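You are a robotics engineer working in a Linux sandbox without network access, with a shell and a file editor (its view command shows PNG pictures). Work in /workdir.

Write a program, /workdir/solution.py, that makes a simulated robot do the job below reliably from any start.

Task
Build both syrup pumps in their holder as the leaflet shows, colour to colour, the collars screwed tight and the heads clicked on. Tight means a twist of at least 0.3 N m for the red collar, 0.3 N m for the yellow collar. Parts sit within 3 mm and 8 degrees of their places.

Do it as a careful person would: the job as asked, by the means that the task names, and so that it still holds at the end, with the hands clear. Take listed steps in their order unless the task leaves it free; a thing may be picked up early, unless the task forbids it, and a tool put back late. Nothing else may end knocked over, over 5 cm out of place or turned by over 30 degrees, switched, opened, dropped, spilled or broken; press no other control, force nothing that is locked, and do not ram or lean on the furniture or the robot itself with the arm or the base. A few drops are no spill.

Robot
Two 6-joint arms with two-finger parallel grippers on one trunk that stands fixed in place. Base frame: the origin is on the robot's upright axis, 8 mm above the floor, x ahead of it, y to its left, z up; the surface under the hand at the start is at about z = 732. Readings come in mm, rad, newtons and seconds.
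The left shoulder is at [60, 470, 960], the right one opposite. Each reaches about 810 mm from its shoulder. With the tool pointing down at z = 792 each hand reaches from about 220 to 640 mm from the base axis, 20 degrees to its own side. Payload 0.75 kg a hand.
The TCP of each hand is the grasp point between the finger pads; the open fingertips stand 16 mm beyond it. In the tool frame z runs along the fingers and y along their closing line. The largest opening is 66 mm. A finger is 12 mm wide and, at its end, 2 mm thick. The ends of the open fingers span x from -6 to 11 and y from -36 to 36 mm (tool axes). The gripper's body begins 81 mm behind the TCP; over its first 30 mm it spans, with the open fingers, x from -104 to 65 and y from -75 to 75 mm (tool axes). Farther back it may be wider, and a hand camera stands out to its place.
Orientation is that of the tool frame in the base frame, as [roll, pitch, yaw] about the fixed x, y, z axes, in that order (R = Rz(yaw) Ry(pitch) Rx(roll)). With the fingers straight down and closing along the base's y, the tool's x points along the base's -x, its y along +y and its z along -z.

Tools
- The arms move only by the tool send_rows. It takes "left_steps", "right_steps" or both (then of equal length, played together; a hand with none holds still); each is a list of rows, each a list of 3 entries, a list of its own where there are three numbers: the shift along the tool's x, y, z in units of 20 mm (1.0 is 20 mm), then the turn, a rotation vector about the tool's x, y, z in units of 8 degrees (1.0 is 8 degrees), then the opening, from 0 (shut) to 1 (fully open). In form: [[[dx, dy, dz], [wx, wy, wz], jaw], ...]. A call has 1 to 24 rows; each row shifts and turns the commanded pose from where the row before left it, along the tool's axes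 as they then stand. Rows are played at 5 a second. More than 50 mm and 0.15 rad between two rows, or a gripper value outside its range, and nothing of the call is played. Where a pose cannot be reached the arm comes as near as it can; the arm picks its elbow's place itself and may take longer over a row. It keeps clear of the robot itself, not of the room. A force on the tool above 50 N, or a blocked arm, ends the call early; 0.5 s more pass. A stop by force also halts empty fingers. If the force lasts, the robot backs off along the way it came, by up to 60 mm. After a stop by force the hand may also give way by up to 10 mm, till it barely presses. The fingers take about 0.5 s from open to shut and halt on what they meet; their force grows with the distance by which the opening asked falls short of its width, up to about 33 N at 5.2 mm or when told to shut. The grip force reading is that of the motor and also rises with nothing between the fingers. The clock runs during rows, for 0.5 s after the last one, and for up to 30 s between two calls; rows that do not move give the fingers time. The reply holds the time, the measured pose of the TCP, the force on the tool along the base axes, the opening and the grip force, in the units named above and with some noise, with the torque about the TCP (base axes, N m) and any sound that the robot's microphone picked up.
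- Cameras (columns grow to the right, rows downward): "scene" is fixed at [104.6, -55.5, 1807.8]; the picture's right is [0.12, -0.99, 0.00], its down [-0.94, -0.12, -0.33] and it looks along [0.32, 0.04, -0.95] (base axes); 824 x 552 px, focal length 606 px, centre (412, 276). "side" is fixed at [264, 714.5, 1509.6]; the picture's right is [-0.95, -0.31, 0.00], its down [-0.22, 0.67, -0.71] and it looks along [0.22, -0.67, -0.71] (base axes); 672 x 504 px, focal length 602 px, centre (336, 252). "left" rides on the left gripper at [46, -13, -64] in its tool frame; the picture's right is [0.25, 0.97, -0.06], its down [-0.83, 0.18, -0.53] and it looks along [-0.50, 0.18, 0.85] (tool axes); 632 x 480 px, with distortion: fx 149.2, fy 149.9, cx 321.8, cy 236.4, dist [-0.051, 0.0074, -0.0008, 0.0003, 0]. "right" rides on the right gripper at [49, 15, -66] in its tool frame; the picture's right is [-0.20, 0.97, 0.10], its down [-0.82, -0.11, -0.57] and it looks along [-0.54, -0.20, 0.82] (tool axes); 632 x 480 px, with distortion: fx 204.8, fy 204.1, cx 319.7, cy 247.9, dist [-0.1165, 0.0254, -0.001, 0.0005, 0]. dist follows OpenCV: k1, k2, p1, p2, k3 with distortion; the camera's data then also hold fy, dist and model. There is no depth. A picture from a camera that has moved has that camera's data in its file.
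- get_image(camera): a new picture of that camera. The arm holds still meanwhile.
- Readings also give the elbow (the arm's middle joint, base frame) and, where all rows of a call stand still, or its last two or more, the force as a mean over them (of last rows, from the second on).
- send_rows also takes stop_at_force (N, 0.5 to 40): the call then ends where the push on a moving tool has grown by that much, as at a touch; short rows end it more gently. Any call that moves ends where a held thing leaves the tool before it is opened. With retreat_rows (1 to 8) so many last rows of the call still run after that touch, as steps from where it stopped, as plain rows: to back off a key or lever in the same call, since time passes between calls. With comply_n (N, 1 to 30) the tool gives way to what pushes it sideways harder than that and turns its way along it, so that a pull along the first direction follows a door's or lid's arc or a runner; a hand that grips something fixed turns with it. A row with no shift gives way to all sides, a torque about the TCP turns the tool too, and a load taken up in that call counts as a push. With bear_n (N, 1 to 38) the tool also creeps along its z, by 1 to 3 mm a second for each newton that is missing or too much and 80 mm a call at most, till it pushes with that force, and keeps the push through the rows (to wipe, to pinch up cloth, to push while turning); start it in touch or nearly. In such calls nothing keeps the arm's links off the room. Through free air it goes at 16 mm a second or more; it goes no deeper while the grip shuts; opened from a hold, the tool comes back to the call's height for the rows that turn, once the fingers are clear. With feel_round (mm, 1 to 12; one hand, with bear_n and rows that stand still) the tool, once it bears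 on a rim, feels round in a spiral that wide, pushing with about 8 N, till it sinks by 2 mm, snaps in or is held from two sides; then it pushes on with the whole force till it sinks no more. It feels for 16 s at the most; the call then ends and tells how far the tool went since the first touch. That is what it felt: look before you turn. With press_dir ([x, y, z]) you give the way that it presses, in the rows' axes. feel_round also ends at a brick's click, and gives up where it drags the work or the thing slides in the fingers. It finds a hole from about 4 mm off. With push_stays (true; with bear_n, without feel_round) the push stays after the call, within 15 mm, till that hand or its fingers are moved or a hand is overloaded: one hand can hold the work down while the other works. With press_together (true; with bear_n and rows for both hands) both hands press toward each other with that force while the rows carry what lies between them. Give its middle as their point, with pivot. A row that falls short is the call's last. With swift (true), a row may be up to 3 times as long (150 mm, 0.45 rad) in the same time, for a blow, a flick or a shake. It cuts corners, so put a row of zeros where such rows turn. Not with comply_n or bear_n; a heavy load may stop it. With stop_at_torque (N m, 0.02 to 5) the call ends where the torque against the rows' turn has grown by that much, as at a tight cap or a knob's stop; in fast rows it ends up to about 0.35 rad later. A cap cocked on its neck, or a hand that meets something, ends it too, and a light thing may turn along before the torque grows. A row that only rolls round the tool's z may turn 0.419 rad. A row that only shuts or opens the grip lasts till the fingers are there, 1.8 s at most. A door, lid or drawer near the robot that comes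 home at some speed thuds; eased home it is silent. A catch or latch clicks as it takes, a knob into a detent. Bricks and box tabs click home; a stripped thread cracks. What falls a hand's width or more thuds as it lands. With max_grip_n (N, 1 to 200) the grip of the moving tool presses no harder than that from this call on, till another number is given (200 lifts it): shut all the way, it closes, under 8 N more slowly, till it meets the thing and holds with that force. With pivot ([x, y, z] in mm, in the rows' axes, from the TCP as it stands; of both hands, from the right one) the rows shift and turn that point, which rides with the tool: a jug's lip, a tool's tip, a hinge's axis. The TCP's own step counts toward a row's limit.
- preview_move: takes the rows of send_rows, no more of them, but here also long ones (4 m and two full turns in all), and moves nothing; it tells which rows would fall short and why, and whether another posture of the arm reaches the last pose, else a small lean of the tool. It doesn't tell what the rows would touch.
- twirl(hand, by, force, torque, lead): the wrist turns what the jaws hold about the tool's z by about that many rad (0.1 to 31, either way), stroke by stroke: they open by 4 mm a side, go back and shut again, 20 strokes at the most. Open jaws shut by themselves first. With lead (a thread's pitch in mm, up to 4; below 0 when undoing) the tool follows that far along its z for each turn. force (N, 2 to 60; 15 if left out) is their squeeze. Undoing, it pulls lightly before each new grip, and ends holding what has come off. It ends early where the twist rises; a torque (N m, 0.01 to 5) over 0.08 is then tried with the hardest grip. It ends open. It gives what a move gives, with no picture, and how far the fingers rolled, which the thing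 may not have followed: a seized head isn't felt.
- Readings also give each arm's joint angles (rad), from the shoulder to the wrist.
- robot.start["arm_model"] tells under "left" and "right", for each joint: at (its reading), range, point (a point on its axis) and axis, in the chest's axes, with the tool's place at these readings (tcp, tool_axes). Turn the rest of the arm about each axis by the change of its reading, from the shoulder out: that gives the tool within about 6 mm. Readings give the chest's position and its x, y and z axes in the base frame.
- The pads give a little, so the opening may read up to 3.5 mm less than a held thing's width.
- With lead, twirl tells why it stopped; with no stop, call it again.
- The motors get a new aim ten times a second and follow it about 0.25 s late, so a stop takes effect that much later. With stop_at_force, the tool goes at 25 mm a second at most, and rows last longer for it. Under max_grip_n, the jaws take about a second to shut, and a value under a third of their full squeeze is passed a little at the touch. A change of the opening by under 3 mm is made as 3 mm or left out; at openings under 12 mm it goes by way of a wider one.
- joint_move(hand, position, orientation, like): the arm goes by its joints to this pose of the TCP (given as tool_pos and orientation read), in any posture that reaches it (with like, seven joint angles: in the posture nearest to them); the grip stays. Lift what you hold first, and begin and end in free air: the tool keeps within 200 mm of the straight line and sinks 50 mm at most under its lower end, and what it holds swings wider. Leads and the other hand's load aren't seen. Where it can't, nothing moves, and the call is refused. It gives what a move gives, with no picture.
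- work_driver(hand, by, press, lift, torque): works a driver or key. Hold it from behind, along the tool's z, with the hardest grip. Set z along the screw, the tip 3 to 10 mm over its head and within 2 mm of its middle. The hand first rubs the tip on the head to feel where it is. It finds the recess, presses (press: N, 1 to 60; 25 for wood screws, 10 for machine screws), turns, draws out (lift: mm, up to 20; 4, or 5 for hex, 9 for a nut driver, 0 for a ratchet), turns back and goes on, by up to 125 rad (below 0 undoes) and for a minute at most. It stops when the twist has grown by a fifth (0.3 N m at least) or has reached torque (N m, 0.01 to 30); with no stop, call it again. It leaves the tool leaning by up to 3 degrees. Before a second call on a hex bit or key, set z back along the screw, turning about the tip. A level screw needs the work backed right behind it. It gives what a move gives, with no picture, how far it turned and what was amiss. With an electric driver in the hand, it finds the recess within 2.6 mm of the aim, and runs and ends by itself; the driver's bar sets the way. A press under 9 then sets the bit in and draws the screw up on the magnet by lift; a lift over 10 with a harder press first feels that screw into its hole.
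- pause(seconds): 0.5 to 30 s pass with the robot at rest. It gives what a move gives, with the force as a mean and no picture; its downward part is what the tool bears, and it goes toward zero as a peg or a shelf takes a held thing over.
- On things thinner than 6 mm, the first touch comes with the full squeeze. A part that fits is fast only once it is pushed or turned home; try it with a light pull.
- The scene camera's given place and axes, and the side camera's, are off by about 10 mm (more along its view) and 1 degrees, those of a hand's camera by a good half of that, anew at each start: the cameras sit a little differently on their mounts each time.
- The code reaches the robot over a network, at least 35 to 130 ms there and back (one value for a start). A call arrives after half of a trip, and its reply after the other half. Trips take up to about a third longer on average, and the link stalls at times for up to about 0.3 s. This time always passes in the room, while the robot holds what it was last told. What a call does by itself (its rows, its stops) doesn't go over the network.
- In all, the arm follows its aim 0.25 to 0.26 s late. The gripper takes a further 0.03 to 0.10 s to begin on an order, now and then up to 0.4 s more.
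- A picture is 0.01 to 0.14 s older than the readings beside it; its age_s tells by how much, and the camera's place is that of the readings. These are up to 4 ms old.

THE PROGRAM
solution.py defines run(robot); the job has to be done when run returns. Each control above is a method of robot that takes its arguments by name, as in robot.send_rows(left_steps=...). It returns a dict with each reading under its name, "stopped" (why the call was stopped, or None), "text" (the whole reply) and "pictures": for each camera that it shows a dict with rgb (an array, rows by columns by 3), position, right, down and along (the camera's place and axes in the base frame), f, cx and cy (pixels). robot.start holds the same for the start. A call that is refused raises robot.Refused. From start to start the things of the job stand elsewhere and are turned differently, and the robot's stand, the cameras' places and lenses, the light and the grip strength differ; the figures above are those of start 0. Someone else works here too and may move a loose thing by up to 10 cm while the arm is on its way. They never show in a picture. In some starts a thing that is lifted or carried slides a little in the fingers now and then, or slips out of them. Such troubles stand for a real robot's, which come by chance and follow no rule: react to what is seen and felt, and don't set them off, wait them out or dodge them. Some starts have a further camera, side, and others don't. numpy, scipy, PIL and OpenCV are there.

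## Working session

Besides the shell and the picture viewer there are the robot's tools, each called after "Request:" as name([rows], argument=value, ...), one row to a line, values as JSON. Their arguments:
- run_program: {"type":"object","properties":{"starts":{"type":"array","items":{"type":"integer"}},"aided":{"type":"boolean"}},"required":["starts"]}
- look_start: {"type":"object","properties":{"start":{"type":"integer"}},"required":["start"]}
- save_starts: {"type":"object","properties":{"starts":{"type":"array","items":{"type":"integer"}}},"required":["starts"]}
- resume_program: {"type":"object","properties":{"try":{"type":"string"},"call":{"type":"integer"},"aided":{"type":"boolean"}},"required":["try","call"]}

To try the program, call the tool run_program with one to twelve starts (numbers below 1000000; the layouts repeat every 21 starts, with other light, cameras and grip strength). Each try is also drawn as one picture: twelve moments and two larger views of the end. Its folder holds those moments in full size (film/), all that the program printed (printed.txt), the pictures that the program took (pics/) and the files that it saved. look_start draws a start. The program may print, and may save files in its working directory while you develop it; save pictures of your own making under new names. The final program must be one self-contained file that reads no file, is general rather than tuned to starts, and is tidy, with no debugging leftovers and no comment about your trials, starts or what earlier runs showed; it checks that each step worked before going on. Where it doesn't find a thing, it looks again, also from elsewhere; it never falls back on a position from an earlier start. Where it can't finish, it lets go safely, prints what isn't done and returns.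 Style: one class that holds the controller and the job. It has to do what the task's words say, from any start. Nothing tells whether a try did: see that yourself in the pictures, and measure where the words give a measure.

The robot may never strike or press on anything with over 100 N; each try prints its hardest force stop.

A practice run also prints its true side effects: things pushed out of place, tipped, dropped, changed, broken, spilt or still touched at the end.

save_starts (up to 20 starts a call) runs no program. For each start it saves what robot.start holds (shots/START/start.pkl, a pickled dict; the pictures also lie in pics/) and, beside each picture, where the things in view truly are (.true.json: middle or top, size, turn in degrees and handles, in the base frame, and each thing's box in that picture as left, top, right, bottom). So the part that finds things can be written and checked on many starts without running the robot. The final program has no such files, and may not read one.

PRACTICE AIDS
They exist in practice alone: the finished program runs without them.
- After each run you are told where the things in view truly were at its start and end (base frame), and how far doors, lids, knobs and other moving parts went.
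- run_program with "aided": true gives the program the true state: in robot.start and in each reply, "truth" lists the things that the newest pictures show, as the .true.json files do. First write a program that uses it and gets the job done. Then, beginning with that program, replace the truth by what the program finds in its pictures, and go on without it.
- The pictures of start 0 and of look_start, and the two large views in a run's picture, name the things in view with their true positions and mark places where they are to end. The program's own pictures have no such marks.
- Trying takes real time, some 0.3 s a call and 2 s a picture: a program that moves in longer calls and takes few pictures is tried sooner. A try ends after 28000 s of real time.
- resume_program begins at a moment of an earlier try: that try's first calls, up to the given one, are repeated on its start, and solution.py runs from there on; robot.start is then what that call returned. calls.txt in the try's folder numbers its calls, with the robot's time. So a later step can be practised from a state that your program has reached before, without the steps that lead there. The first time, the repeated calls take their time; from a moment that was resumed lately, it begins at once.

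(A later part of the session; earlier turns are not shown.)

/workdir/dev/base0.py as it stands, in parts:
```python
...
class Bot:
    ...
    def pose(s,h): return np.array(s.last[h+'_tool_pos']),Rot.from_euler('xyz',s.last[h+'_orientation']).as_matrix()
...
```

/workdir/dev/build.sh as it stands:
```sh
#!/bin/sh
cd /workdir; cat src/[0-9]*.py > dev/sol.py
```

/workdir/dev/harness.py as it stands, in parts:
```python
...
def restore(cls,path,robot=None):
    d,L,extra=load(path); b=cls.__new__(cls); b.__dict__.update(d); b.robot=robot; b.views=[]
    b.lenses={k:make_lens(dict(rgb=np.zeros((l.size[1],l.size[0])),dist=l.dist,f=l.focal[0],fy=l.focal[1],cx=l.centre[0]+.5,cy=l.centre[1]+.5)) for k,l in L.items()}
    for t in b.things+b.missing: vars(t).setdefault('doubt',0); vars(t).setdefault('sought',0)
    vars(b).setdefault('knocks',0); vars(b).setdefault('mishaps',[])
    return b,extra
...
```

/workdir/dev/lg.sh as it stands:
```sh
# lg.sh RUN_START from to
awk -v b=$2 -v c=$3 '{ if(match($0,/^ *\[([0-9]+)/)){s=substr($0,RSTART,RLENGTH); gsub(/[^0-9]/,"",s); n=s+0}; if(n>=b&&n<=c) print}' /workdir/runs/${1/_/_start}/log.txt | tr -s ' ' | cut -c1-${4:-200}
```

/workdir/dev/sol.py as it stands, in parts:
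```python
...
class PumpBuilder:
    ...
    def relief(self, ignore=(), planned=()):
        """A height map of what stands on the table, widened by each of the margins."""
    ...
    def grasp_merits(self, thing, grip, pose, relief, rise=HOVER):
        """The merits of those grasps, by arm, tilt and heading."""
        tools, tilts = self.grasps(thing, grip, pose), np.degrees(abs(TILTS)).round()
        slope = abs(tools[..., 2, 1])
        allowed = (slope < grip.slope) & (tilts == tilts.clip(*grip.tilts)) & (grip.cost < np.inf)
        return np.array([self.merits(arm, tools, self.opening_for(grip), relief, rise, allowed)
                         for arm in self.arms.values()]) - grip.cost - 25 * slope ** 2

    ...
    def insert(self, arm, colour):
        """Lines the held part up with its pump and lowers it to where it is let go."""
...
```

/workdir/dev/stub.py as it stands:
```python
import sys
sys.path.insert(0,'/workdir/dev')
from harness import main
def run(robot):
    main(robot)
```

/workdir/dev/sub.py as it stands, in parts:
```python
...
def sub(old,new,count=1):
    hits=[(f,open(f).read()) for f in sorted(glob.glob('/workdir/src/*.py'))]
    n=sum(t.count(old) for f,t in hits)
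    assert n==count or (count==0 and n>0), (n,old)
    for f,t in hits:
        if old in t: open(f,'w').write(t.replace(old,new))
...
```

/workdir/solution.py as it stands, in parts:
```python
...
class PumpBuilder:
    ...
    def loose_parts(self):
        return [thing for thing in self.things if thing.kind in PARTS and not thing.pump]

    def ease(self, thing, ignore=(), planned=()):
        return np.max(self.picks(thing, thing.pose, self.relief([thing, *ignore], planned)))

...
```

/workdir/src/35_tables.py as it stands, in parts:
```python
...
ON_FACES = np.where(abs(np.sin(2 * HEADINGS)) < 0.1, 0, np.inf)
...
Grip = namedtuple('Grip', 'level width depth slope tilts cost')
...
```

View /tmp/m.png

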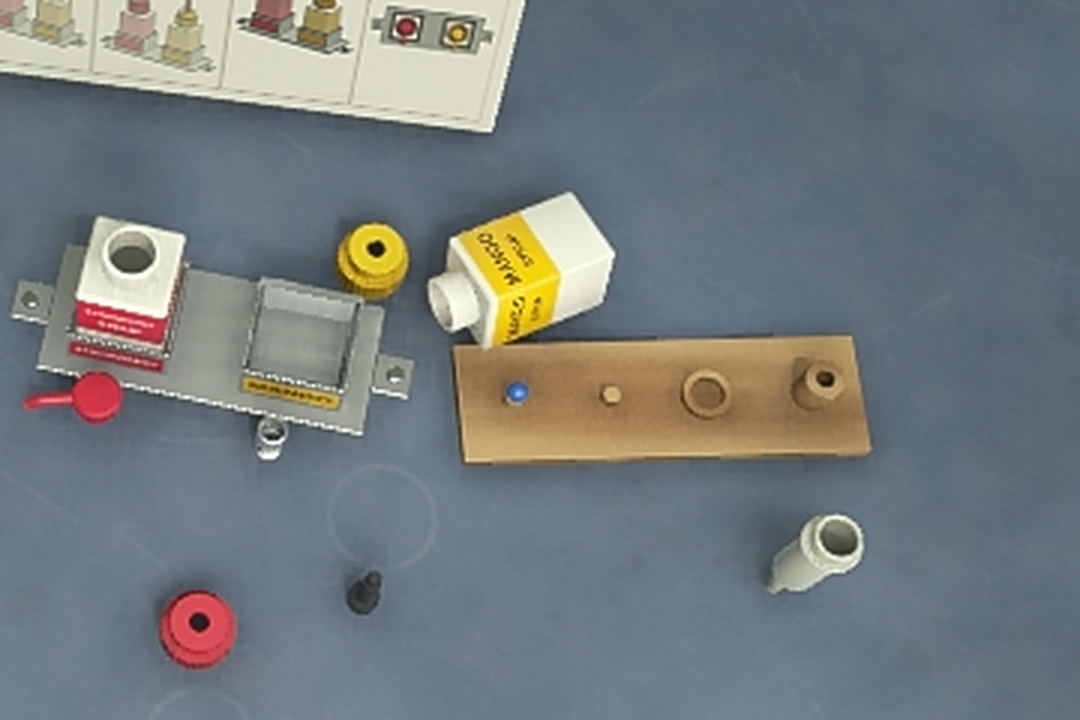

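```bash
cd /workdir && cat src/45_find.py
```

```text
    # ------------------------------------------------------------ finding

    def calibrate(self, views):
        """Fits a hand's first views.  They can lock on wrongly, so each gets a turn to lead."""
        mean = Record(**vars(views[0]))                      # here only the fingers stay sharp
        mean.images = np.mean([view.images for view in views], 0)
        self.absorb(mean, self.fingers(mean))
        start, best_score, best = self.remember(), -1, None
        for lead in range(len(views)):
            self.recall(start)
            scores = [outline.score for view in views[lead:] + views[:lead]
                      for outline in self.absorb(view, self.landmarks() + self.fingers(view))
                      if outline.thing.kind != 'finger']
            if sum(scores) / (len(scores) + 1) > best_score:
                best_score, best = sum(scores) / (len(scores) + 1), self.remember()
            if best_score > 0.62:
                break
        self.recall(best)

    def landmarks(self):
        return [thing for thing in self.things if thing.kind != 'leaflet'
                and not (thing.pump and thing.kind in DROPPED_IN)]

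    def fingers(self, view):
        return [piece for piece in self.robot_pieces(view)
                if piece.kind == 'finger' and piece.arm.hand == view.camera]

    def forget(self, thing):
        if thing.arm:
            self.hand_over(thing, None)
        thing.pump, thing.doubt, thing.sought = None, 0, 0
        self.things.remove(thing)
        self.missing = sorted(self.missing + [thing], key=lambda one: one.slot.start)

    def search(self, views, things, needed=0.27):
        """Looks for missing things in the parts of these views that nothing known explains."""
        for view in views:
            cells = (ground_spots(view.lens, self.camera_pose(view), 1) - GRID[0, 0]) / GRID_CELL
            beyond = cv2.remap(self.table, F32(cells), None, cv2.INTER_NEAREST) == 0
            view.hues %= EXPLAINED
            view.hues[beyond & (view.hues != TABLE)] += EXPLAINED
            self.explain(view, self.sight(view, [], whole=True)[0])
        for thing in things:
            self.things.append(thing)
            (self.missing if self.find(thing, views, needed) else self.things).remove(thing)

    def explain(self, view, drawing):
        if drawing is not None:
            drawn, seen = self.hues_of(view, drawing)
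            for hue in range(TABLE):
                near = cv2.dilate(np.uint8(drawn == hue), np.ones((7, 7)))
                seen[(seen == hue) & (near > 0)] += EXPLAINED

    def hues_of(self, view, drawing):
        (x, y), (height, width) = drawing.low, drawing.images[0].shape[:2]
        return classify(drawing.images[0], view.table), view.hues[y:y + height, x:x + width]

    def likeness(self, view, outline):
        """The share of a thing's drawn pixels that are seen in their hue."""
        drawn, seen = self.hues_of(view, outline.drawing)
        own = outline.drawing.owner[::FINE, ::FINE] == outline.index
        glaring = (drawn == HUES.index('yellow')) & (seen == HUES.index('wood'))
        alike = (drawn == seen) + 0.6 * ((drawn + EXPLAINED == seen) | glaring)
        return alike[own].sum() / max(own.sum(), 1)

    def find(self, thing, views, needed):
        """Tries the likely poses of a thing, and keeps the one that the views bear out best."""
        start, best_score, best = self.remember(), needed, None
        for pose in self.likely_poses(thing, views) + self.open_seats(thing):
            if thing.kind == 'leaflet':
                self.size_up(thing, pose, views)
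                return 1
            if best_score > 0.6 and norm((pose - best[0])[:2, 3]) > 60:
                continue
            handicap = 0.06 * (pose[2, 2] < 0.5) + 0.15 * (pose[2, 3] > 60)
            score = self.try_pose(thing, pose, views, best_score + handicap) - handicap
            if score > best_score and self.stands_out(thing, views):
                best_score, best = score, (pose, self.remember())
            self.recall(start)
        if best is None:
            return 0
        self.recall(best[1])
        if thing.kind == 'rack':
            self.tell_ends(thing, views)
        for view in views:
            self.explain(view, self.sight(view, [thing])[0])
        return best_score

    def try_pose(self, thing, pose, views, needed):
        """Fits a thing from a rough pose.  A lying one may lean on another, so it gets two goes."""
        start, reach = self.remember(), 5 + model(thing.kind, thing.colour).radius / 8
        lean = 0.1 if abs(pose[2, 2]) < 0.5 else 0.03 if pose[2, 3] > 60 else 0.004
        self.put(thing, pose, (reach, reach, 0.4 + 20 * lean), (lean, lean, 0.15))
        score = self.confirm(thing, views, needed - lean, min(len(views), 2))
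        if lean > 0.01 and score > needed - 0.15:
            pose = thing.pose
            self.recall(start)
            self.put(thing, pose, (3, 3, 2), 0.06)
            score = self.confirm(thing, views, needed, min(len(views), 2))
        return score

    def open_seats(self, thing):
        """The poses in which a part may have fallen onto a pump."""
        return [self.drop_off(kind, colour)[0] @ turn(2, yaw) for kind, colour in self.steps()[:2]
                if kind == thing.kind and kind not in ('bottle', *DROPPED_IN)
                for yaw in HEADINGS[:PARTS[kind].period // 10:2]]

    def tell_ends(self, rack, views):
        """A rack's ends look much alike; the ball is on its front one."""
        spots = self.scale * corners((83, -2, 23), (87, 2, 27))[None]
        self.put(rack, max(rack.pose @ turn(2, [0, np.pi]), key=lambda pose: sum(
            np.sum(self.hues_at(view, apply(pose, spots)) % EXPLAINED == HUES.index('blue'))
            for view in views)), (5, 5, 0.5), (0.004, 0.004, 0.03))
        self.confirm(rack, views)

    def size_up(self, leaflet, pose, views):
        """The leaflet has a size of its own: its foot is where the views show no table."""
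        spots = np.dstack(np.mgrid[-40:40:2, -300:300:2, :1][..., 0])
        patches = cv2.connectedComponents(np.uint8(~self.bare(views, apply(pose, spots))))[1]
        foot = (patches == patches[-1, 150]) & (patches > 0)
        span = spots[-1, foot[-8:].all(0), 1]
        if 170 < len(span) < 250:
            leaflet.size = 2 * len(span) / 425
            pose = pose @ shift(40 - 2 * np.median(foot[:, 70:230].sum(0)), span.mean(), 0)
        self.put(leaflet, pose, (3, 3, 0), (0, 0.01, 0.02))
        start = self.remember()
        self.confirm(leaflet, views[::2])
        pose = leaflet.pose
        self.recall(start)
        leaflet.pose = pose
        self.search(views, [])

    def confirm(self, thing, views, needed=0, least_views=0.4):
        """Fits a thing to the views, the best first, as long as its mean score can still do."""
        total = weight = 0
        for view in sorted(views, key=lambda view: -self.worth(view, thing)):
            for outline in self.absorb(view, [thing]):
                share = min(outline.length / 40, 1)
                total += share * outline.score * np.sqrt(self.likeness(view, outline))
                weight += share
            if total + 0.7 < needed * weight:
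                break
        return total / max(weight, least_views)

    def middle_of(self, thing):
        return apply(self.pose_of(thing),
                     self.size_of(thing) * model(thing.kind, thing.colour).middle)

    def stands_out(self, thing, views):
        """A find must not lie in another part, nor only where known things explain the views."""
        middle = self.middle_of(thing)
        spots = (apply(thing.pose, self.scale * skin(thing.kind, thing.colour)) + middle) / 2
        return (max(np.mean(self.hues_at(view, spots[None]) < TABLE) for view in views) > 0.45
                and all(norm(middle - self.middle_of(other)) > 11
                        for other in self.things if other is not thing and other.kind in PARTS))

    def worth(self, view, thing):
        """How large a view shows a thing; little if its hue isn't there."""
        spot = apply(self.pose_of(thing), LOOKS[thing.kind].cuts[0] * self.scale * Z)
        camera = self.camera_pose(view)
        hue = self.hues_at(view, spot[None, None])[0, 0]
        there = hue == HUES.index(LOOKS[thing.kind].hue or thing.colour)
        return (hue != UNSEEN) * (0.3 + there) * view.lens.focal[0] / norm(spot - camera[:3, 3])

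    def hues_at(self, view, points):
        """The hues in which a view shows an array of points; UNSEEN outside the picture."""
        local = apply(inverse(self.camera_pose(view)), points)
        return cv2.remap(view.hues, project(view.lens, local).astype(F32), None, cv2.INTER_NEAREST,
                         borderValue=UNSEEN)

    def ground(self, thing):
        """The height at which a thing would rest in each cell of the search grid."""
        heights = np.zeros(GRID.shape[:2], F32)
        for base in self.all_of('holder') + self.all_of('rack') if thing.kind in PARTS else ():
            solids = model(base.kind, base.colour).solids
            for solid in solids[:2 if (base.kind, thing.kind) == ('rack', 'ball') else 1]:
                cloud = apply(base.pose, self.scale * solid.points)
                fill(heights, (cloud[:, :2] - GRID[0, 0]) / GRID_CELL,
                     self.scale * solid.points[:, 2].max())
        return heights

    def bare(self, views, points):
        """At which of these points some of the views show the bare table."""
        return np.mean([self.hues_at(view, points) == TABLE for view in views], 0) > 0.15

    def map_table(self, views):
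        """Marks the cells of the search grid that lie on the table top."""
        bare = np.uint8(self.bare(views, np.pad(GRID, [(0, 0), (0, 0), (0, 1)])))
        patches = cv2.connectedComponents(cv2.erode(bare, np.ones((9, 9))))[1]
        largest = patches == np.bincount(patches[patches > 0]).argmax()
        self.table = np.zeros_like(bare)
        fill(self.table, np.argwhere(largest)[:, ::-1], 1)

    def search_area(self, thing):
        if thing.kind == 'holder' or not self.all_of('holder'):
            return (abs(GRID - (520, 0)) < (160, 400)).all(-1)

        def within(frame, low, high):
            local = (GRID - frame[:2, 3]) @ frame[:2, :2]
            return ((local > low) & (local < high)).all(-1)

        if thing.kind == 'leaflet':
            return within(self.all_of('holder')[0].pose, (150, -500), (420, 500))
        area = (self.table > 0) & (GRID[..., 0] > PLATFORM[-1, 0] + 22)
        for leaflet in self.all_of('leaflet'):
            area &= ~within(leaflet.pose, (-12, -240), (400, 240))
        return area

    def resting(self, thing, pitch):
        """The pose in which a thing rests over the origin at a pitch."""
        shape, size = model(thing.kind, thing.colour), self.size_of(thing)
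        rest = turn(1, np.radians(pitch)) @ shift(-size * shape.middle)
        lowest = min(apply(rest, size * solid.points)[:, 2].min() for solid in shape.solids)
        rest[2, 3] -= lowest / (1.08 if pitch % 180 and thing.kind != 'bottle' else 1)
        return rest

    def evidence(self, views, hue, heights):
        """How far the views agree on something unexplained, best of this hue, in each cell."""
        hues = np.array([self.hues_at(view, np.dstack([GRID, heights])) for view in views])
        asked = (hues < UNSEEN).sum(0) + 0.3 * (hues > UNSEEN).sum(0)
        given = 0.6 * (hues == HUES.index(hue)) + 0.4 * (hues < TABLE)
        return F32(given.sum(0) / np.maximum(asked, 0.7 + 0.3 * len(views)))

    def likely_poses(self, thing, views):
        """Poses at which the evidence fills a few level cuts through the thing."""
        looks, shape, size = LOOKS[thing.kind], model(thing.kind, thing.colour), self.size_of(thing)
        ground, area, ranked = self.ground(thing), self.search_area(thing), []
        for pitch in looks.rests[:len(views)]:
            rest = self.resting(thing, pitch)
            poses = turn(2, np.radians(range(0, 360, 20) if pitch % 180 else looks.yaws)) @ rest
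            levels = apply(rest, size * np.outer(looks.cuts[:1 if pitch % 180 else None], Z))[:, 2]
            votes = 0
            for level in levels:
                share = self.evidence(views, looks.hue or thing.colour, ground + level)
                clouds = [size * solid.points for solid in shape.solids
                          if np.ptp(np.sign(apply(rest, size * solid.points)[:, 2] - level))]
                votes += area / len(levels) * np.array([cv2.filter2D(share, -1, footprint_filter(
                    [apply(pose, cloud) for cloud in clouds])) for pose in poses])
            for _ in range(6):
                cell = np.unravel_index(votes.max(0).argmax(), area.shape)
                here = votes[:, cell[0], cell[1]]
                ranked += [(here[k], shift(*GRID[cell], ground[cell]) @ poses[k])
                           for k in np.argsort(-here)[:5 if thing.kind == 'bottle' else 4]]
                votes[:, norm(GRID - GRID[cell], axis=2) < 0.5 * shape.radius + 10] = 0
        ranked.sort(key=lambda entry: -entry[0])
        return [pose for vote, pose in ranked if vote > max(0.06, 0.35 * ranked[0][0])]
```

```bash
cd /workdir && export OPENBLAS_NUM_THREADS=1 && cat dev/dropsim.py && cat > /tmp/t1.py <<'E'
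import sys; sys.path.insert(0,'/workdir/dev')
from harness import *
b,_=restore(PumpBuilder,'/workdir/runs/047_start123/ck_42.pkl')
t=[x for x in b.things if x.kind=='bottle' and x.colour=='yellow'][0]
print(t.pose.round(2))
rel=b.relief([t])
for g in (Grip(88,32,0,.1,(0,60),0),Grip(88,32,0,.55,(0,60),0),Grip(88,32,0,.55,(0,135),0),Grip(40,50,0,.55,(45,135),ON_FACES),Grip(15,50,0,.55,(45,180),ON_FACES),Grip(40,50,0,.72,(45,135),ON_FACES)):
    m=b.grasp_merits(t,g,t.pose,rel); print(g[:5],m.max((1,2)).round(1),np.isfinite(m).sum())
E
python /tmp/t1.py
```

```text
"""offline: parts toppled at random; can the planner get them in?"""
import sys; sys.path.insert(0,'/workdir/dev')
from resurvey import *
def cks(run):
    return [(int(m[0]),m[1],m[2]) for m in re.findall(r'\[(\d+) \d+s\] CHECKPOINT (\w+) (\w+) 1\n',open(run+'/log.txt').read())]
def go(job):
    run,n,k,c=job; rng=np.random.default_rng(n); out=[]
    for i in range(3):
        b,_=restore(PumpBuilder,f'{run}/ck_{n}.pkl'); t=b.choose(k,c); R=b.relief([t])
        for _ in range(500):
            base=(t.pose if i<2 else b.seat(k,c))[:3,3]*(1,1,0); yaw=rng.uniform(0,6.28); pitch=rng.choice(LOOKS[k].rests[1:] or (0,))
            P=shift(base+np.r_[rng.normal(size=2)*25,0])@turn(2,yaw)@shift(50*X)@b.resting(t,pitch)
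            pts=apply(P,b.scale*skin(k,t.colour))*(1,1,0)+Z
            if room_around(R,pts)>=0: break
        t.pose=P; log=[]
        for it in range(7):
            x=b.first_to_move(t); r=b.plan(x,x.colour or c,x is t); m,a,stop=r.merit,r.arm,r.stopover
            log.append(f"{'' if x is t else x.kind}{m:.0f}{a.hand[0]}{'' if r.grip is GRIPS[x.kind][0] else 'g%d'%r.grip.level}{'' if stop is None else 'U' if stop[2,2]>.7 else 'L'}")
            if m==-np.inf or stop is None: break
            x.pose=stop
        out.append((k,m>-np.inf and stop is None,len(log),f"{run[-7:]} {k} {i} {b.middle_of(Record(arm=None,pose=P,kind=k,colour=t.colour))[:2].round()} yaw{np.degrees(yaw):.0f} p{pitch} room{room_around(R,pts)} "+' '.join(log)))
    return out
if __name__=='__main__':
    J=[(r,*x) for r in sorted(glob.glob('/workdir/runs/02[68]*')) for x in cks(r) if x[1] in sys.argv[1:]]
    with Pool(2) as p: O=[o for r in p.map(go,J,1) for o in r]
    for k in sys.argv[1:]:
        A=[o for o in O if o[0]==k]; print(k,len(A),'ok',sum(o[1] for o in A),sorted(Counter(o[2] for o in A if o[1]).items()))
        for o in [o for o in A if not o[1]][:7]: print('  ',o[3])Traceback (most recent call last):
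  File "/tmp/t1.py", line 4, in <module>
    t=[x for x in b.things if x.kind=='bottle' and x.colour=='yellow'][0]
      ~~~~~~~~~~~~~~~~~~~~~~~~~~~~~~~~~~~~~~~~~~~~~~~~~~~~~~~~~~~~~~~~^^^
IndexError: list index out of range
```

```bash
cd /workdir && export OPENBLAS_NUM_THREADS=1 && sed -i "s/^t=\[x.*/t=b.missing.pop(); b.things.append(t)/" /tmp/t1.py && python /tmp/t1.py; ls -d runs/02[68]* | wc -l; time python dev/dropsim.py bottle
```

```text
[[  -0.21   -0.69   -0.69  659.3 ]
 [  -0.18   -0.67    0.72 -125.01]
 [  -0.96    0.27    0.01   31.32]
 [   0.      0.      0.      1.  ]]
(88, 32, 0, 0.1, (0, 60)) [-inf -inf] 0
(88, 32, 0, 0.55, (0, 60)) [-inf -5.6] 6
(88, 32, 0, 0.55, (0, 135)) [-inf -5.2] 39
(40, 50, 0, 0.55, (45, 135)) [-inf -inf] 0
(15, 50, 0, 0.55, (45, 180)) [-inf -inf] 0
(40, 50, 0, 0.72, (45, 135)) [-inf -inf] 0
12
bottle 36 ok 33 [(1, 12), (2, 20), (3, 1)]
   start23 bottle 2 [583. -49.] yaw13 p90 room2 -infl
   start35 bottle 1 [ 645. -237.] yaw120 p90 room32 -infl
   start36 bottle 2 [581. -30.] yaw344 p90 room2 -infl
real	0m33.644s
user	1m2.689s
sys	0m0.981s
```

```bash
cd /workdir && export OPENBLAS_NUM_THREADS=1 && sed -i 's/for i in range(3):/for i in range(6):/; s/t.pose if i<2 else/t.pose if i<4 else/; s/rng.normal(size=2)\*25/rng.normal(size=2)*45/; s#runs/02\[68\]\*#runs/04[12]*#' dev/dropsim.py && time python dev/dropsim.py bottle && python - <<'E'
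import sys; sys.path.insert(0,'/workdir/dev')
print(open('/workdir/dev/sub.py').read())
E
```

```text
bottle 144 ok 134 [(1, 74), (2, 59), (3, 1)]
   tart106 bottle 5 [630. -44.] yaw317 p90 room16 -infl
   start89 bottle 5 [668.  33.] yaw317 p90 room16 -infl
   start93 bottle 0 [826. 369.] yaw54 p90 room32 -infl
   start93 bottle 3 [704. 421.] yaw100 p90 room24 -infl
   start93 bottle 4 [585.  67.] yaw83 p90 room4 -infl
   start94 bottle 0 [ 702. -351.] yaw91 p90 room32 -infl
   start94 bottle 4 [612. -85.] yaw305 p90 room6 -infl
import glob
def sub(old,new,count=1):
    hits=[(f,open(f).read()) for f in sorted(glob.glob('/workdir/src/*.py'))]
    n=sum(t.count(old) for f,t in hits)
    assert n==count or (count==0 and n>0), (n,old)
    for f,t in hits:
        if old in t: open(f,'w').write(t.replace(old,new))
def swap(name,new):
    """replaces a whole function or method"""
    import re
    ind='    ' if new.startswith('    ') or not new else ''
    pat=re.compile(r'^'+ind+r'def '+name+r'\(.*\n(?:(?:'+ind+r'    .*)?\n)*',re.M); n=0
    for f in sorted(glob.glob('/workdir/src/*.py')):
        t=open(f).read(); m=pat.search(t)
        if m:
            old=m.group(0); tail=old[len(old.rstrip('\n'))+1:] if new else ''
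            open(f,'w').write(t[:m.start()]+new+tail+t[m.end():]); n+=1
    assert n==1,(n,name)

real	1m45.905s
user	3m21.465s
sys	0m3.250s
```

```bash
cd /workdir && export OPENBLAS_NUM_THREADS=1 && python - <<'E'
import sys; sys.path.insert(0,'/workdir/dev')
from sub import sub
sub("""GRIPS = {'bottle': (Grip(88, 32, 0, 0.1, (0, 60), 0), Grip(40, 50, 0, 0.1, (45, 135), 3 + ON_FACES),
                    Grip(15, 50, 0, 0.1, (45, 180), 4 + ON_FACES)),""",
"""GRIPS = {'bottle': (Grip(88, 32, 0, 0.55, (0, 60), 0), Grip(88, 32, 0, 0.55, (60, 135), 3),
                    Grip(40, 50, 0, 0.55, (45, 135), 3 + ON_FACES),
                    Grip(15, 50, 0, 0.55, (45, 180), 4 + ON_FACES)),""")
E
sh dev/build.sh; sed -i 's/if not o\[1\]\]\[:7\]/if not o[1]][:12]/' dev/dropsim.py; time python dev/dropsim.py bottle
```

```text
bottle 144 ok 139 [(1, 101), (2, 37), (3, 1)]
   tart106 bottle 5 [630. -44.] yaw317 p90 room16 -infl
   start89 bottle 5 [668.  33.] yaw317 p90 room16 -infl
   start93 bottle 0 [826. 369.] yaw54 p90 room32 -infl
   start93 bottle 4 [585.  67.] yaw83 p90 room4 -infl
   start96 bottle 5 [645.  47.] yaw23 p90 room32 -infl
real	2m1.582s
user	3m49.374s
sys	0m2.488s
```

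```bash
cd /workdir && export OPENBLAS_NUM_THREADS=1 && python - <<'E'
import sys; sys.path.insert(0,'/workdir/dev')
from sub import sub
sub("""        return max([thing] + self.loose_parts(),
""","""        return max([thing] + [one for one in self.loose_parts() if self.ease(one) > -np.inf],
""")
E
sh dev/build.sh; cp dev/stub.py solution.py
```

```text
(no output)
```

Request:
resume_program(try="046_start123", call=168, aided=true)

```text
start 123: the program ran to its end; ended at 1860 s after 963 calls; force stops 0; side effects: none; picture: runs/048_start123/film.png
truly, at the start (base frame, mm): strawberry bottle middle [308.0, 445.0, 785.0], turned 122.0 degrees; pump barrel middle [272.0, 198.0, 787.0], turned -174.0 degrees; valve ball middle [565.0, 238.0, 762.0], turned -65.0 degrees; pump spring middle [622.0, 294.0, 751.0], turned 83.0 degrees; pump plunger middle [416.0, 305.0, 763.0], turned 79.0 degrees; mango bottle middle [709.0, -188.0, 785.0], turned -92.0 degrees; pump barrel middle [488.0, -322.0, 787.0], turned -164.0 degrees; valve ball middle [549.0, -148.0, 762.0], turned -71.0 degrees; pump spring middle [478.0, -18.0, 751.0], turned 4.0 degrees; pump plunger middle [404.0, -96.0, 763.0], turned 74.0 degrees; red collar middle [606.0, -16.0, 750.0], turned 31.0 degrees; red pump head middle [465.0, 101.0, 747.0], turned -159.0 degrees; yellow collar middle [613.0, -82.0, 750.0], turned -175.0 degrees; yellow pump head middle [256.0, 261.0, 747.0], turned -1.0 degrees; drying rack middle [579.0, -233.0, 754.0], turned -71.0 degrees; drying rack middle [527.0, 319.0, 754.0], turned -65.0 degrees
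truly, at the end (base frame, mm): strawberry bottle middle [528.0, 87.0, 789.0], turned 95.0 degrees; pump barrel middle [529.0, 86.0, 800.0], turned 162.0 degrees; pump spring middle [529.0, 86.0, 817.0], turned 58.0 degrees; pump plunger middle [529.0, 86.0, 860.0], turned 14.0 degrees; mango bottle middle [539.0, -18.0, 789.0], turned 95.0 degrees; pump barrel middle [539.0, -19.0, 800.0], turned 150.0 degrees; valve ball middle [539.0, -19.0, 791.0], turned -76.0 degrees; pump plunger middle [539.0, -19.0, 860.0], turned 20.0 degrees; red collar middle [528.0, 87.0, 841.0], turned 25.0 degrees; red pump head middle [515.0, 85.0, 888.0], turned -85.0 degrees; yellow collar middle [539.0, -18.0, 841.0], turned 121.0 degrees; yellow pump head middle [525.0, -20.0, 888.0], turned -84.0 degrees; drying rack middle [526.0, 319.0, 754.0], turned -65.0 degrees
```

```bash
cd /workdir && cp dev/sol.py solution.py; grep -n "STOP\|trying\|!!\|built" runs/048_start123/log.txt | cut -c1-160; bash dev/lg.sh 048_123 42 185 150 | grep -v "find\|settle" | head -60
```

```text
43:[99 533s] !! look_for head [257. 284.  -0.]
314:yellow head: the head is not where it was seen; trying again
316:[874 1707s] !! look_for head [257. 284.   0.]
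345:Both pumps are built.
[42 413s] scale 1.054 red
[42 413s] CHECKPOINT bottle red 1
[42 413s] plan bottle yellow -15.5 right tilt 33 g88 [ 358. -168. 0. 0. 0. 0.7] 2.4s
[44 448s] look1 0.69 [0.69] bottle at [ 655.5 -153.1 31.2] ax [-42.2 47.8] yaw 145 ERR [ -5.3 -11.6 2.5] tyaw -139.0 moved 0.1 0.7
[46 451s] look1 0.68 [0.68] bottle at [ 655.7 -153. 31.2] ax [-42.2 47.8] yaw 145 ERR [ -5.5 -11.7 2.3] tyaw -139.0 moved 0.2 0.1
[49 455s] grip 32.9 32.9
[51 457s] look1 0.60 [0.6, 0.65] bottle at [ 651.7 -154.6 56.3] ax [-39.7 50.3] yaw 143 ERR [ -5. -10.4 1.5] tyaw -140.0 moved 1.7 2.3
[58 479s] look2 0.69 [0.69, 0.69] bottle at [ 357.1 -173.2 35.1] ax [0.3 1.1] yaw -50 ERR [-6.3 -8.7 2.3] tyaw 39.0 moved 1.7 0.9
[61 482s] look2 0.62 [0.62, 0.65, 0.61] bottle at [ 356.9 -169.8 10.7] ax [0.1 0.5] yaw -50 ERR [-6. -9.7 2.7] tyaw 39.0 moved 0.3 0.2
[64 485s] lower 1.9/1N 0.5/6N xy [1. 2.2]
[68 488s] look2 0.72 [0.72] bottle at [ 359.7 -165.7 0. ] ax [-0.1 0. ] yaw -49 ERR [-6.7 -9.4 2.5] tyaw 40.0 moved 0.5 0.6
[68 488s] CHECKPOINT bottle red 2
[68 488s] plan collar yellow -19.0 right tilt 35 g27 [328. 68. 0. 0. 0. 0.] 1.0s
[71 497s] look1 0.85 [0.85] collar at [614.1 -32.5 -0.1] ax [-0.2 0. ] ERR [ -5.1 -12.5 2.3] moved 0.1 0.1
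[73 500s] look1 0.83 [0.83] collar at [614.1 -32.6 -0.1] ax [-0.2 0. ] ERR [ -5. -12.4 2.4] moved 0.1 0.1
[81 508s] grip 31.6 33.1
[83 510s] look1 0.71 [0.71] collar at [612. -32.4 21.9] ax [0.8 0.5] ERR [ -5.2 -11.7 2.4] moved 0.6 0.6
[88 523s] look2 0.81 [0.81] collar at [328.3 65.5 33.7] ax [ 0.4 -0.1] ERR [-3.4 -9.5 2.3] moved 0.1 0.5
[91 525s] look2 0.46 [0.46, 0.47, 0.47] collar at [328.9 68.6 13.8] ax [ 0.3 -0.1] ERR [-4. -8.5 2.2] moved 0.2 0.4
[95 530s] lower 1.2/3N 1.4/4N 0.9/3N xy [0.6 1.6]
[99 533s] look2 0.53 [0.53, 0.53, 0.52] collar at [329.3 70. 0. ] ax [-0. -0.1] ERR [-3.3 -9. 2. ] moved 0.6 0.1
[99 533s] CHECKPOINT bottle red 3
[99 533s] !! look_for head [257. 284. -0.]
[122 592s] plan bottle red -1.1 left tilt 20 g88 None 0.1s
[124 602s] look1 0.64 [0.64, 0.64, 0.64] bottle at [533. 97.6 3.7] ax [-0.6 -0.1] yaw 5 ERR [ -3.5 -10.6 2.3] tyaw 95.0 moved 0.2 0.1
[126 604s] look1 0.67 [0.67] bottle at [532.8 97.8 3.7] ax [-0.6 -0. ] yaw 5 ERR [ -3.3 -10.8 2.2] tyaw 95.0 moved 0.2 0.0
[129 609s] grip 32.1 33.0
[131 611s] look1 0.57 [0.57, 0.57, 0.57] bottle at [532.1 98.4 26.5] ax [-0.1 -0.3] yaw 5 ERR [ -4. -11.1 3.3] tyaw 95.0 moved 0.6 0.4
[135 618s] look2 0.66 [0.66] bottle at [533.2 98.1 62.8] ax [-0.6 -0.2] yaw 6 ERR [ -3.7 -11. 2. ] tyaw 96.0 moved 0.7 0.4
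[139 622s] look2 0.59 [0.59, 0.6, 0.66] bottle at [531.5 97.3 43.7] ax [-0.1 0.3] yaw 6 ERR [ -3.4 -11.6 2.2] tyaw 96.0 moved 0.2 0.3
[151 634s] lower 29.4/1N 20.9/2N 12.0/2N 3.0/2N 0.8/2N xy [-0. 0.1]
[153 634s] look2 0.69 [0.69] bottle at [531.9 97.6 6.4] ax [-0.3 0.2] yaw 6 ERR [ -3.7 -11.8 2.3] tyaw 96.0 moved 0.3 0.3
[157 638s] look2 0.73 [0.73, 0.74, 0.72] bottle at [532.5 97.5 4.4] ax [-0.8 0.2] yaw 7 ERR [ -3.8 -10.7 1.3] tyaw 96.0 moved 2.1 0.9
[157 638s] CHECKPOINT bottle yellow 1
[157 638s] plan bottle yellow -2.2 right tilt 30 g88 None 0.2s
[160 650s] look1 0.71 [0.71] bottle at [ 359.5 -165.3 -0.1] ax [-0.2 0. ] yaw -50 ERR [-6.4 -9.7 1.9] tyaw 40.0 moved 0.2 0.8
[162 652s] look1 0.65 [0.65] bottle at [ 359.4 -165.5 -0.1] ax [-0.2 0. ] yaw -50 ERR [-6.2 -9.5 1.8] tyaw 40.0 moved 0.2 0.1
[165 656s] grip 32.4 33.4
[167 658s] look1 0.68 [0.68, 0.71, 0.73] bottle at [ 361.9 -166.5 24.6] ax [-1.1 0.6] yaw -50 ERR [-7. -8. 2.2] tyaw 40.0 moved 2.0 0.9
[172 670s] look2 0.63 [0.63, 0.6, 0.57, 0.51, 0.57, 0.51, 0.51, 0.54, 0.41, 0.55, 0.55] bottle at [542.1 -9.7 63. ] ax [0.5 0.6] yaw 7 ERR [ -5.5 -11.
[176 676s] look2 0.57 [0.57, 0.58, 0.56, 0.59, 0.58, 0.48, 0.52, 0.55, 0.37, 0.57, 0.57] bottle at [541. -7.9 41.8] ax [0.4 0.5] yaw 7 ERR [ -5.4 -11.
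[184 688s] lower 28.2/3N 19.8/2N 11.7/2N 3.8/1N 1.7/2N 0.9/4N xy [0. 0.1]
```

```bash
cd /workdir && cmp solution.py dev/sol.py && awk 'length>100' solution.py; python dev/lint.py; diff dev/final_043.py solution.py; cp solution.py dev/final_049.py
```

```text
long model 61
attrs never read {None}
655,656c655,657
< GRIPS = {'bottle': (Grip(88, 32, 0, 0.1, (0, 60), 0), Grip(40, 50, 0, 0.1, (45, 135), 3 + ON_FACES),
<                     Grip(15, 50, 0, 0.1, (45, 180), 4 + ON_FACES)),
---
> GRIPS = {'bottle': (Grip(88, 32, 0, 0.55, (0, 60), 0), Grip(88, 32, 0, 0.55, (60, 135), 3),
>                     Grip(40, 50, 0, 0.55, (45, 135), 3 + ON_FACES),
>                     Grip(15, 50, 0, 0.55, (45, 180), 4 + ON_FACES)),
2095c2096
<         return max([thing] + self.loose_parts(),
---
>         return max([thing] + [one for one in self.loose_parts() if self.ease(one) > -np.inf],
```

Request:
run_program(starts=[108,109,110,111,112,113])

```text
start 108: the program ran to its end; ended at 1183 s after 810 calls; force stops 0; side effects: none; picture: runs/049_start108/film.png
truly, at the start (base frame, mm): strawberry bottle middle [358.0, 122.0, 799.0], turned -21.0 degrees; pump barrel middle [563.0, 433.0, 801.0], turned -19.0 degrees; valve ball middle [593.0, 138.0, 776.0], turned -96.0 degrees; pump spring middle [413.0, 209.0, 765.0], turned -98.0 degrees; pump plunger middle [500.0, 359.0, 777.0], turned -28.0 degrees; mango bottle middle [488.0, -220.0, 799.0], turned 54.0 degrees; pump barrel middle [494.0, -303.0, 801.0], turned 129.0 degrees; valve ball middle [609.0, -175.0, 776.0], turned -73.0 degrees; pump spring middle [409.0, -249.0, 765.0], turned 19.0 degrees; pump plunger middle [682.0, -344.0, 787.0], turned 1.0 degrees; red collar middle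 [609.0, -19.0, 764.0], turned 32.0 degrees; red pump head middle [367.0, 5.0, 761.0], turned -123.0 degrees; yellow collar middle [415.0, -411.0, 764.0], turned 68.0 degrees; yellow pump head middle [460.0, 302.0, 761.0], turned 38.0 degrees; drying rack middle [634.0, -260.0, 767.0], turned -73.0 degrees; drying rack middle [603.0, 226.0, 767.0], turned -96.0 degrees
truly, at the end (base frame, mm): strawberry bottle middle [521.0, 48.0, 803.0], turned 2.0 degrees; pump spring middle [522.0, 49.0, 830.0], turned -168.0 degrees; mango bottle middle [526.0, -55.0, 803.0], turned 92.0 degrees; pump barrel middle [526.0, -55.0, 813.0], turned -170.0 degrees; pump spring middle [527.0, -55.0, 830.0], turned 81.0 degrees; pump plunger middle [527.0, -55.0, 873.0], turned 36.0 degrees; red collar middle [521.0, 48.0, 854.0], turned -97.0 degrees; red pump head middle [507.0, 48.0, 901.0], turned -88.0 degrees; yellow collar middle [526.0, -55.0, 854.0], turned -133.0 degrees; yellow pump head middle [512.0, -55.0, 901.0], turned -89.0 degrees
Both pumps are built.

start 109: the program ran to its end; ended at 1106 s after 755 calls; force stops 0; side effects: none; picture: runs/049_start109/film.png
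truly, at the start (base frame, mm): strawberry bottle middle [310.0, 298.0, 779.0], turned 16.0 degrees; pump barrel middle [390.0, 170.0, 781.0], turned -108.0 degrees; valve ball middle [457.0, 285.0, 758.0], turned -83.0 degrees; pump spring middle [575.0, 332.0, 748.0], turned 48.0 degrees; pump plunger middle [438.0, 307.0, 769.0], turned 14.0 degrees; mango bottle middle [353.0, -298.0, 779.0], turned -103.0 degrees; pump barrel middle [679.0, -257.0, 781.0], turned 79.0 degrees; valve ball middle [515.0, -136.0, 758.0], turned -74.0 degrees; pump spring middle [657.0, -158.0, 748.0], turned -37.0 degrees; pump plunger middle [557.0, 102.0, 759.0], turned -114.0 degrees; red collar middle [414.0, -99.0, 747.0], turned 7.0 degrees; red pump head middle [318.0, 18.0, 745.0], turned -179.0 degrees; yellow collar middle [620.0, -105.0, 747.0], turned -94.0 degrees; yellow pump head middle [327.0, 430.0, 745.0], turned 33.0 degrees; drying rack middle [447.0, 365.0, 750.0], turned -83.0 degrees; drying rack middle [538.0, -214.0, 750.0], turned -74.0 degrees
truly, at the end (base frame, mm): strawberry bottle middle [476.0, 137.0, 783.0], turned 6.0 degrees; pump barrel middle [476.0, 138.0, 792.0], turned -100.0 degrees; pump spring middle [476.0, 138.0, 808.0], turned 54.0 degrees; pump plunger middle [487.0, 41.0, 847.0], turned 41.0 degrees; mango bottle middle [487.0, 41.0, 783.0], turned 6.0 degrees; pump barrel middle [487.0, 41.0, 793.0], turned 94.0 degrees; valve ball middle [487.0, 41.0, 785.0], turned -73.0 degrees; pump spring middle [487.0, 40.0, 808.0], turned -14.0 degrees; pump plunger middle [476.0, 137.0, 847.0], turned -110.0 degrees; red collar middle [476.0, 137.0, 830.0], turned 28.0 degrees; red pump head middle [464.0, 136.0, 873.0], turned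 -84.0 degrees; yellow collar middle [487.0, 41.0, 830.0], turned -78.0 degrees; yellow pump head middle [474.0, 40.0, 873.0], turned -85.0 degrees; drying rack middle [447.0, 365.0, 750.0], turned -83.0 degrees
Both pumps are built.

start 110: the program ran to its end; ended at 1179 s after 784 calls; force stops 0; side effects: none; picture: runs/049_start110/film.png
truly, at the start (base frame, mm): strawberry bottle middle [389.0, 389.0, 782.0], turned 128.0 degrees; pump barrel middle [727.0, 142.0, 784.0], turned 68.0 degrees; pump spring middle [565.0, 469.0, 749.0], turned 34.0 degrees; pump plunger middle [607.0, 460.0, 760.0], turned 144.0 degrees; mango bottle middle [524.0, -207.0, 782.0], turned -4.0 degrees; pump barrel middle [651.0, -77.0, 784.0], turned -3.0 degrees; valve ball middle [712.0, -169.0, 760.0], turned -108.0 degrees; pump spring middle [540.0, -422.0, 749.0], turned -109.0 degrees; pump plunger middle [437.0, 95.0, 760.0], turned -142.0 degrees; red collar middle [376.0, -23.0, 748.0], turned 113.0 degrees; red pump head middle [474.0, 216.0, 745.0], turned 144.0 degrees; yellow collar middle [305.0, -330.0, 748.0], turned 11.0 degrees; yellow pump head middle [451.0, -87.0, 745.0], turned -153.0 degrees
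truly, at the end (base frame, mm): strawberry bottle middle [564.0, 88.0, 786.0], turned 177.0 degrees; pump barrel middle [564.0, 88.0, 797.0], turned 114.0 degrees; pump spring middle [564.0, 89.0, 814.0], turned 40.0 degrees; pump plunger middle [564.0, 88.0, 856.0], turned 160.0 degrees; mango bottle middle [558.0, -16.0, 786.0], turned 85.0 degrees; pump barrel middle [557.0, -16.0, 797.0], turned 19.0 degrees; valve ball middle [557.0, -16.0, 788.0], turned -72.0 degrees; pump spring middle [558.0, -16.0, 814.0], turned -161.0 degrees; pump plunger middle [558.0, -16.0, 856.0], turned -177.0 degrees; red collar middle [564.0, 88.0, 837.0], turned 78.0 degrees; red pump head middle [550.0, 89.0, 884.0], turned -94.0 degrees; yellow collar middle [558.0, -16.0, 837.0], turned 130.0 degrees; yellow pump head middle [544.0, -15.0, 884.0], turned -93.0 degrees
Both pumps are built.

start 111: the program ran to its end; ended at 1321 s after 692 calls; force stops 0; side effects: none; picture: runs/049_start111/film.png
truly, at the start (base frame, mm): strawberry bottle middle [374.0, 405.0, 778.0], turned 115.0 degrees; pump barrel middle [563.0, 201.0, 780.0], turned -81.0 degrees; valve ball middle [454.0, 229.0, 757.0], turned -98.0 degrees; pump spring middle [510.0, 184.0, 748.0], turned -106.0 degrees; pump plunger middle [285.0, 71.0, 758.0], turned -78.0 degrees; mango bottle middle [421.0, -404.0, 778.0], turned -47.0 degrees; pump barrel middle [348.0, -125.0, 780.0], turned 107.0 degrees; valve ball middle [613.0, -89.0, 757.0], turned -98.0 degrees; pump spring middle [475.0, -89.0, 742.0], turned -16.0 degrees; pump plunger middle [472.0, -274.0, 758.0], turned 142.0 degrees; red collar middle [416.0, -30.0, 747.0], turned -176.0 degrees; red pump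 head middle [236.0, 118.0, 744.0], turned 123.0 degrees; yellow collar middle [344.0, 27.0, 747.0], turned -54.0 degrees; yellow pump head middle [602.0, 13.0, 744.0], turned 22.0 degrees; drying rack middle [601.0, -168.0, 750.0], turned -98.0 degrees; drying rack middle [465.0, 308.0, 750.0], turned -98.0 degrees
truly, at the end (base frame, mm): strawberry bottle middle [454.0, 86.0, 800.0], turned 94.0 degrees; pump barrel middle [450.0, 87.0, 808.0], turned -98.0 degrees; pump spring middle [442.0, 88.0, 821.0], turned -66.0 degrees; pump plunger middle [426.0, 92.0, 856.0], turned -61.0 degrees; mango bottle middle [476.0, -11.0, 782.0], turned -85.0 degrees; pump barrel middle [475.0, -11.0, 791.0], turned 63.0 degrees; pump spring middle [475.0, -11.0, 806.0], turned -154.0 degrees; pump plunger middle [475.0, -10.0, 844.0], turned 117.0 degrees; red collar middle [434.0, 90.0, 841.0], turned -2.0 degrees; red pump head middle [236.0, 118.0, 744.0], turned 123.0 degrees; yellow collar middle [344.0, 27.0, 747.0], turned -54.0 degrees; yellow pump head middle [602.0, 13.0, 744.0], turned 22.0 degrees; drying rack middle [465.0, 307.0, 750.0], turned -98.0 degrees
red collar: the collar is not in its pump; trying again
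Stopped: a collar is not to be found. Not done: red collar, yellow collar, red head, yellow head

start 112: the program ran to its end; ended at 1112 s after 782 calls; force stops 0; side effects: none; picture: runs/049_start112/film.png
truly, at the start (base frame, mm): strawberry bottle middle [324.0, 260.0, 784.0], turned -90.0 degrees; pump barrel middle [663.0, 456.0, 786.0], turned 86.0 degrees; valve ball middle [509.0, 282.0, 764.0], turned -67.0 degrees; pump spring middle [576.0, 131.0, 754.0], turned -10.0 degrees; pump plunger middle [288.0, 502.0, 764.0], turned 24.0 degrees; mango bottle middle [453.0, -130.0, 784.0], turned 47.0 degrees; pump barrel middle [372.0, 86.0, 786.0], turned -161.0 degrees; valve ball middle [571.0, -94.0, 764.0], turned -78.0 degrees; pump spring middle [563.0, -304.0, 754.0], turned -175.0 degrees; pump plunger middle [482.0, 32.0, 768.0], turned 99.0 degrees; red collar middle [361.0, 365.0, 753.0], turned -70.0 degrees; red pump head middle [363.0, 187.0, 750.0], turned 0.0 degrees; yellow collar middle [362.0, -317.0, 753.0], turned -115.0 degrees; yellow pump head middle [329.0, 13.0, 750.0], turned 116.0 degrees; drying rack middle [588.0, -172.0, 756.0], turned -78.0 degrees; drying rack middle [477.0, 356.0, 756.0], turned -67.0 degrees
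truly, at the end (base frame, mm): strawberry bottle middle [484.0, 124.0, 788.0], turned -86.0 degrees; pump barrel middle [493.0, 30.0, 797.0], turned 42.0 degrees; pump spring middle [485.0, 124.0, 812.0], turned 39.0 degrees; pump plunger middle [493.0, 30.0, 851.0], turned 82.0 degrees; mango bottle middle [493.0, 30.0, 788.0], turned 94.0 degrees; pump barrel middle [484.0, 124.0, 797.0], turned -140.0 degrees; pump spring middle [493.0, 29.0, 812.0], turned -102.0 degrees; pump plunger middle [484.0, 124.0, 851.0], turned 103.0 degrees; red collar middle [484.0, 124.0, 834.0], turned 4.0 degrees; red pump head middle [471.0, 123.0, 876.0], turned -85.0 degrees; yellow collar middle [493.0, 30.0, 834.0], turned 122.0 degrees; yellow pump head middle [480.0, 30.0, 876.0], turned -87.0 degrees; drying rack middle [477.0, 356.0, 756.0], turned -67.0 degrees
Both pumps are built.

start 113: the program ran to its end; ended at 1043 s after 486 calls; force stops 0; side effects: none; picture: runs/049_start113/film.png
truly, at the start (base frame, mm): strawberry bottle middle [377.0, 185.0, 791.0], turned -7.0 degrees; pump barrel middle [297.0, 293.0, 793.0], turned -108.0 degrees; valve ball middle [563.0, 215.0, 770.0], turned -69.0 degrees; pump spring middle [632.0, 371.0, 760.0], turned -2.0 degrees; pump plunger middle [624.0, 155.0, 770.0], turned 174.0 degrees; mango bottle middle [630.0, -176.0, 801.0], turned 55.0 degrees; pump barrel middle [542.0, -428.0, 793.0], turned 79.0 degrees; pump spring middle [637.0, -14.0, 760.0], turned 143.0 degrees; pump plunger middle [499.0, -232.0, 770.0], turned 2.0 degrees; red collar middle [493.0, 473.0, 759.0], turned 84.0 degrees; red pump head middle [331.0, -363.0, 756.0], turned 178.0 degrees; yellow collar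 middle [454.0, -125.0, 759.0], turned -130.0 degrees; yellow pump head middle [771.0, 396.0, 756.0], turned 4.0 degrees
truly, at the end (base frame, mm): strawberry bottle middle [538.0, 91.0, 795.0], turned 4.0 degrees; pump barrel middle [538.0, 90.0, 805.0], turned -157.0 degrees; valve ball middle [538.0, 90.0, 797.0], turned -66.0 degrees; pump spring middle [632.0, 371.0, 760.0], turned -2.0 degrees; pump plunger middle [624.0, 155.0, 770.0], turned 174.0 degrees; mango bottle middle [545.0, -5.0, 795.0], turned 94.0 degrees; pump barrel middle [545.0, -6.0, 805.0], turned -158.0 degrees; valve ball middle [570.0, -84.0, 751.0], turned 92.0 degrees; pump spring middle [578.0, 43.0, 757.0], turned -116.0 degrees; pump plunger middle [499.0, -232.0, 770.0], turned 2.0 degrees; red collar middle [493.0, 473.0, 759.0], turned 84.0 degrees; red pump head middle [331.0, -363.0, 756.0], turned 178.0 degrees; yellow collar middle [454.0, -125.0, 759.0], turned -130.0 degrees; yellow pump head middle [771.0, 396.0, 756.0], turned 4.0 degrees; drying rack middle [533.0, 292.0, 762.0], turned -69.0 degrees
red bottle: stopped in row 7 (right hand): the held thing left the tool; the commanded pose is now the measured one; trying again
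yellow bottle: stopped in row 9 (right hand): the held thing left the tool; the commanded pose is now the measured one; trying again
yellow ball: no hand can take the ball as it lies; trying again
yellow ball: no hand can take the ball as it lies; trying again
yellow ball: no hand can take the ball as it lies; trying again
yellow ball: no hand can take the ball as it lies; trying again
yellow ball: no hand can take the ball as it lies; trying again
yellow ball: no hand can take the ball as it lies; trying again
yellow ball: no hand can take the ball as it lies; trying again
yellow ball: no hand can take the ball as it lies; trying again
yellow ball: no hand can take the ball as it lies; trying again
yellow ball: no hand can take the ball as it lies; trying again
yellow ball: no hand can take the ball as it lies; trying again
yellow ball: no hand can take the ball as it lies; trying again
yellow ball: no hand can take the ball as it lies; trying again
yellow ball: no hand can take the ball as it lies; trying again
Stopped: too many setbacks. Not done: yellow ball, red spring, yellow spring, red plunger, yellow plunger, red collar, yellow collar, red head, yellow head
```

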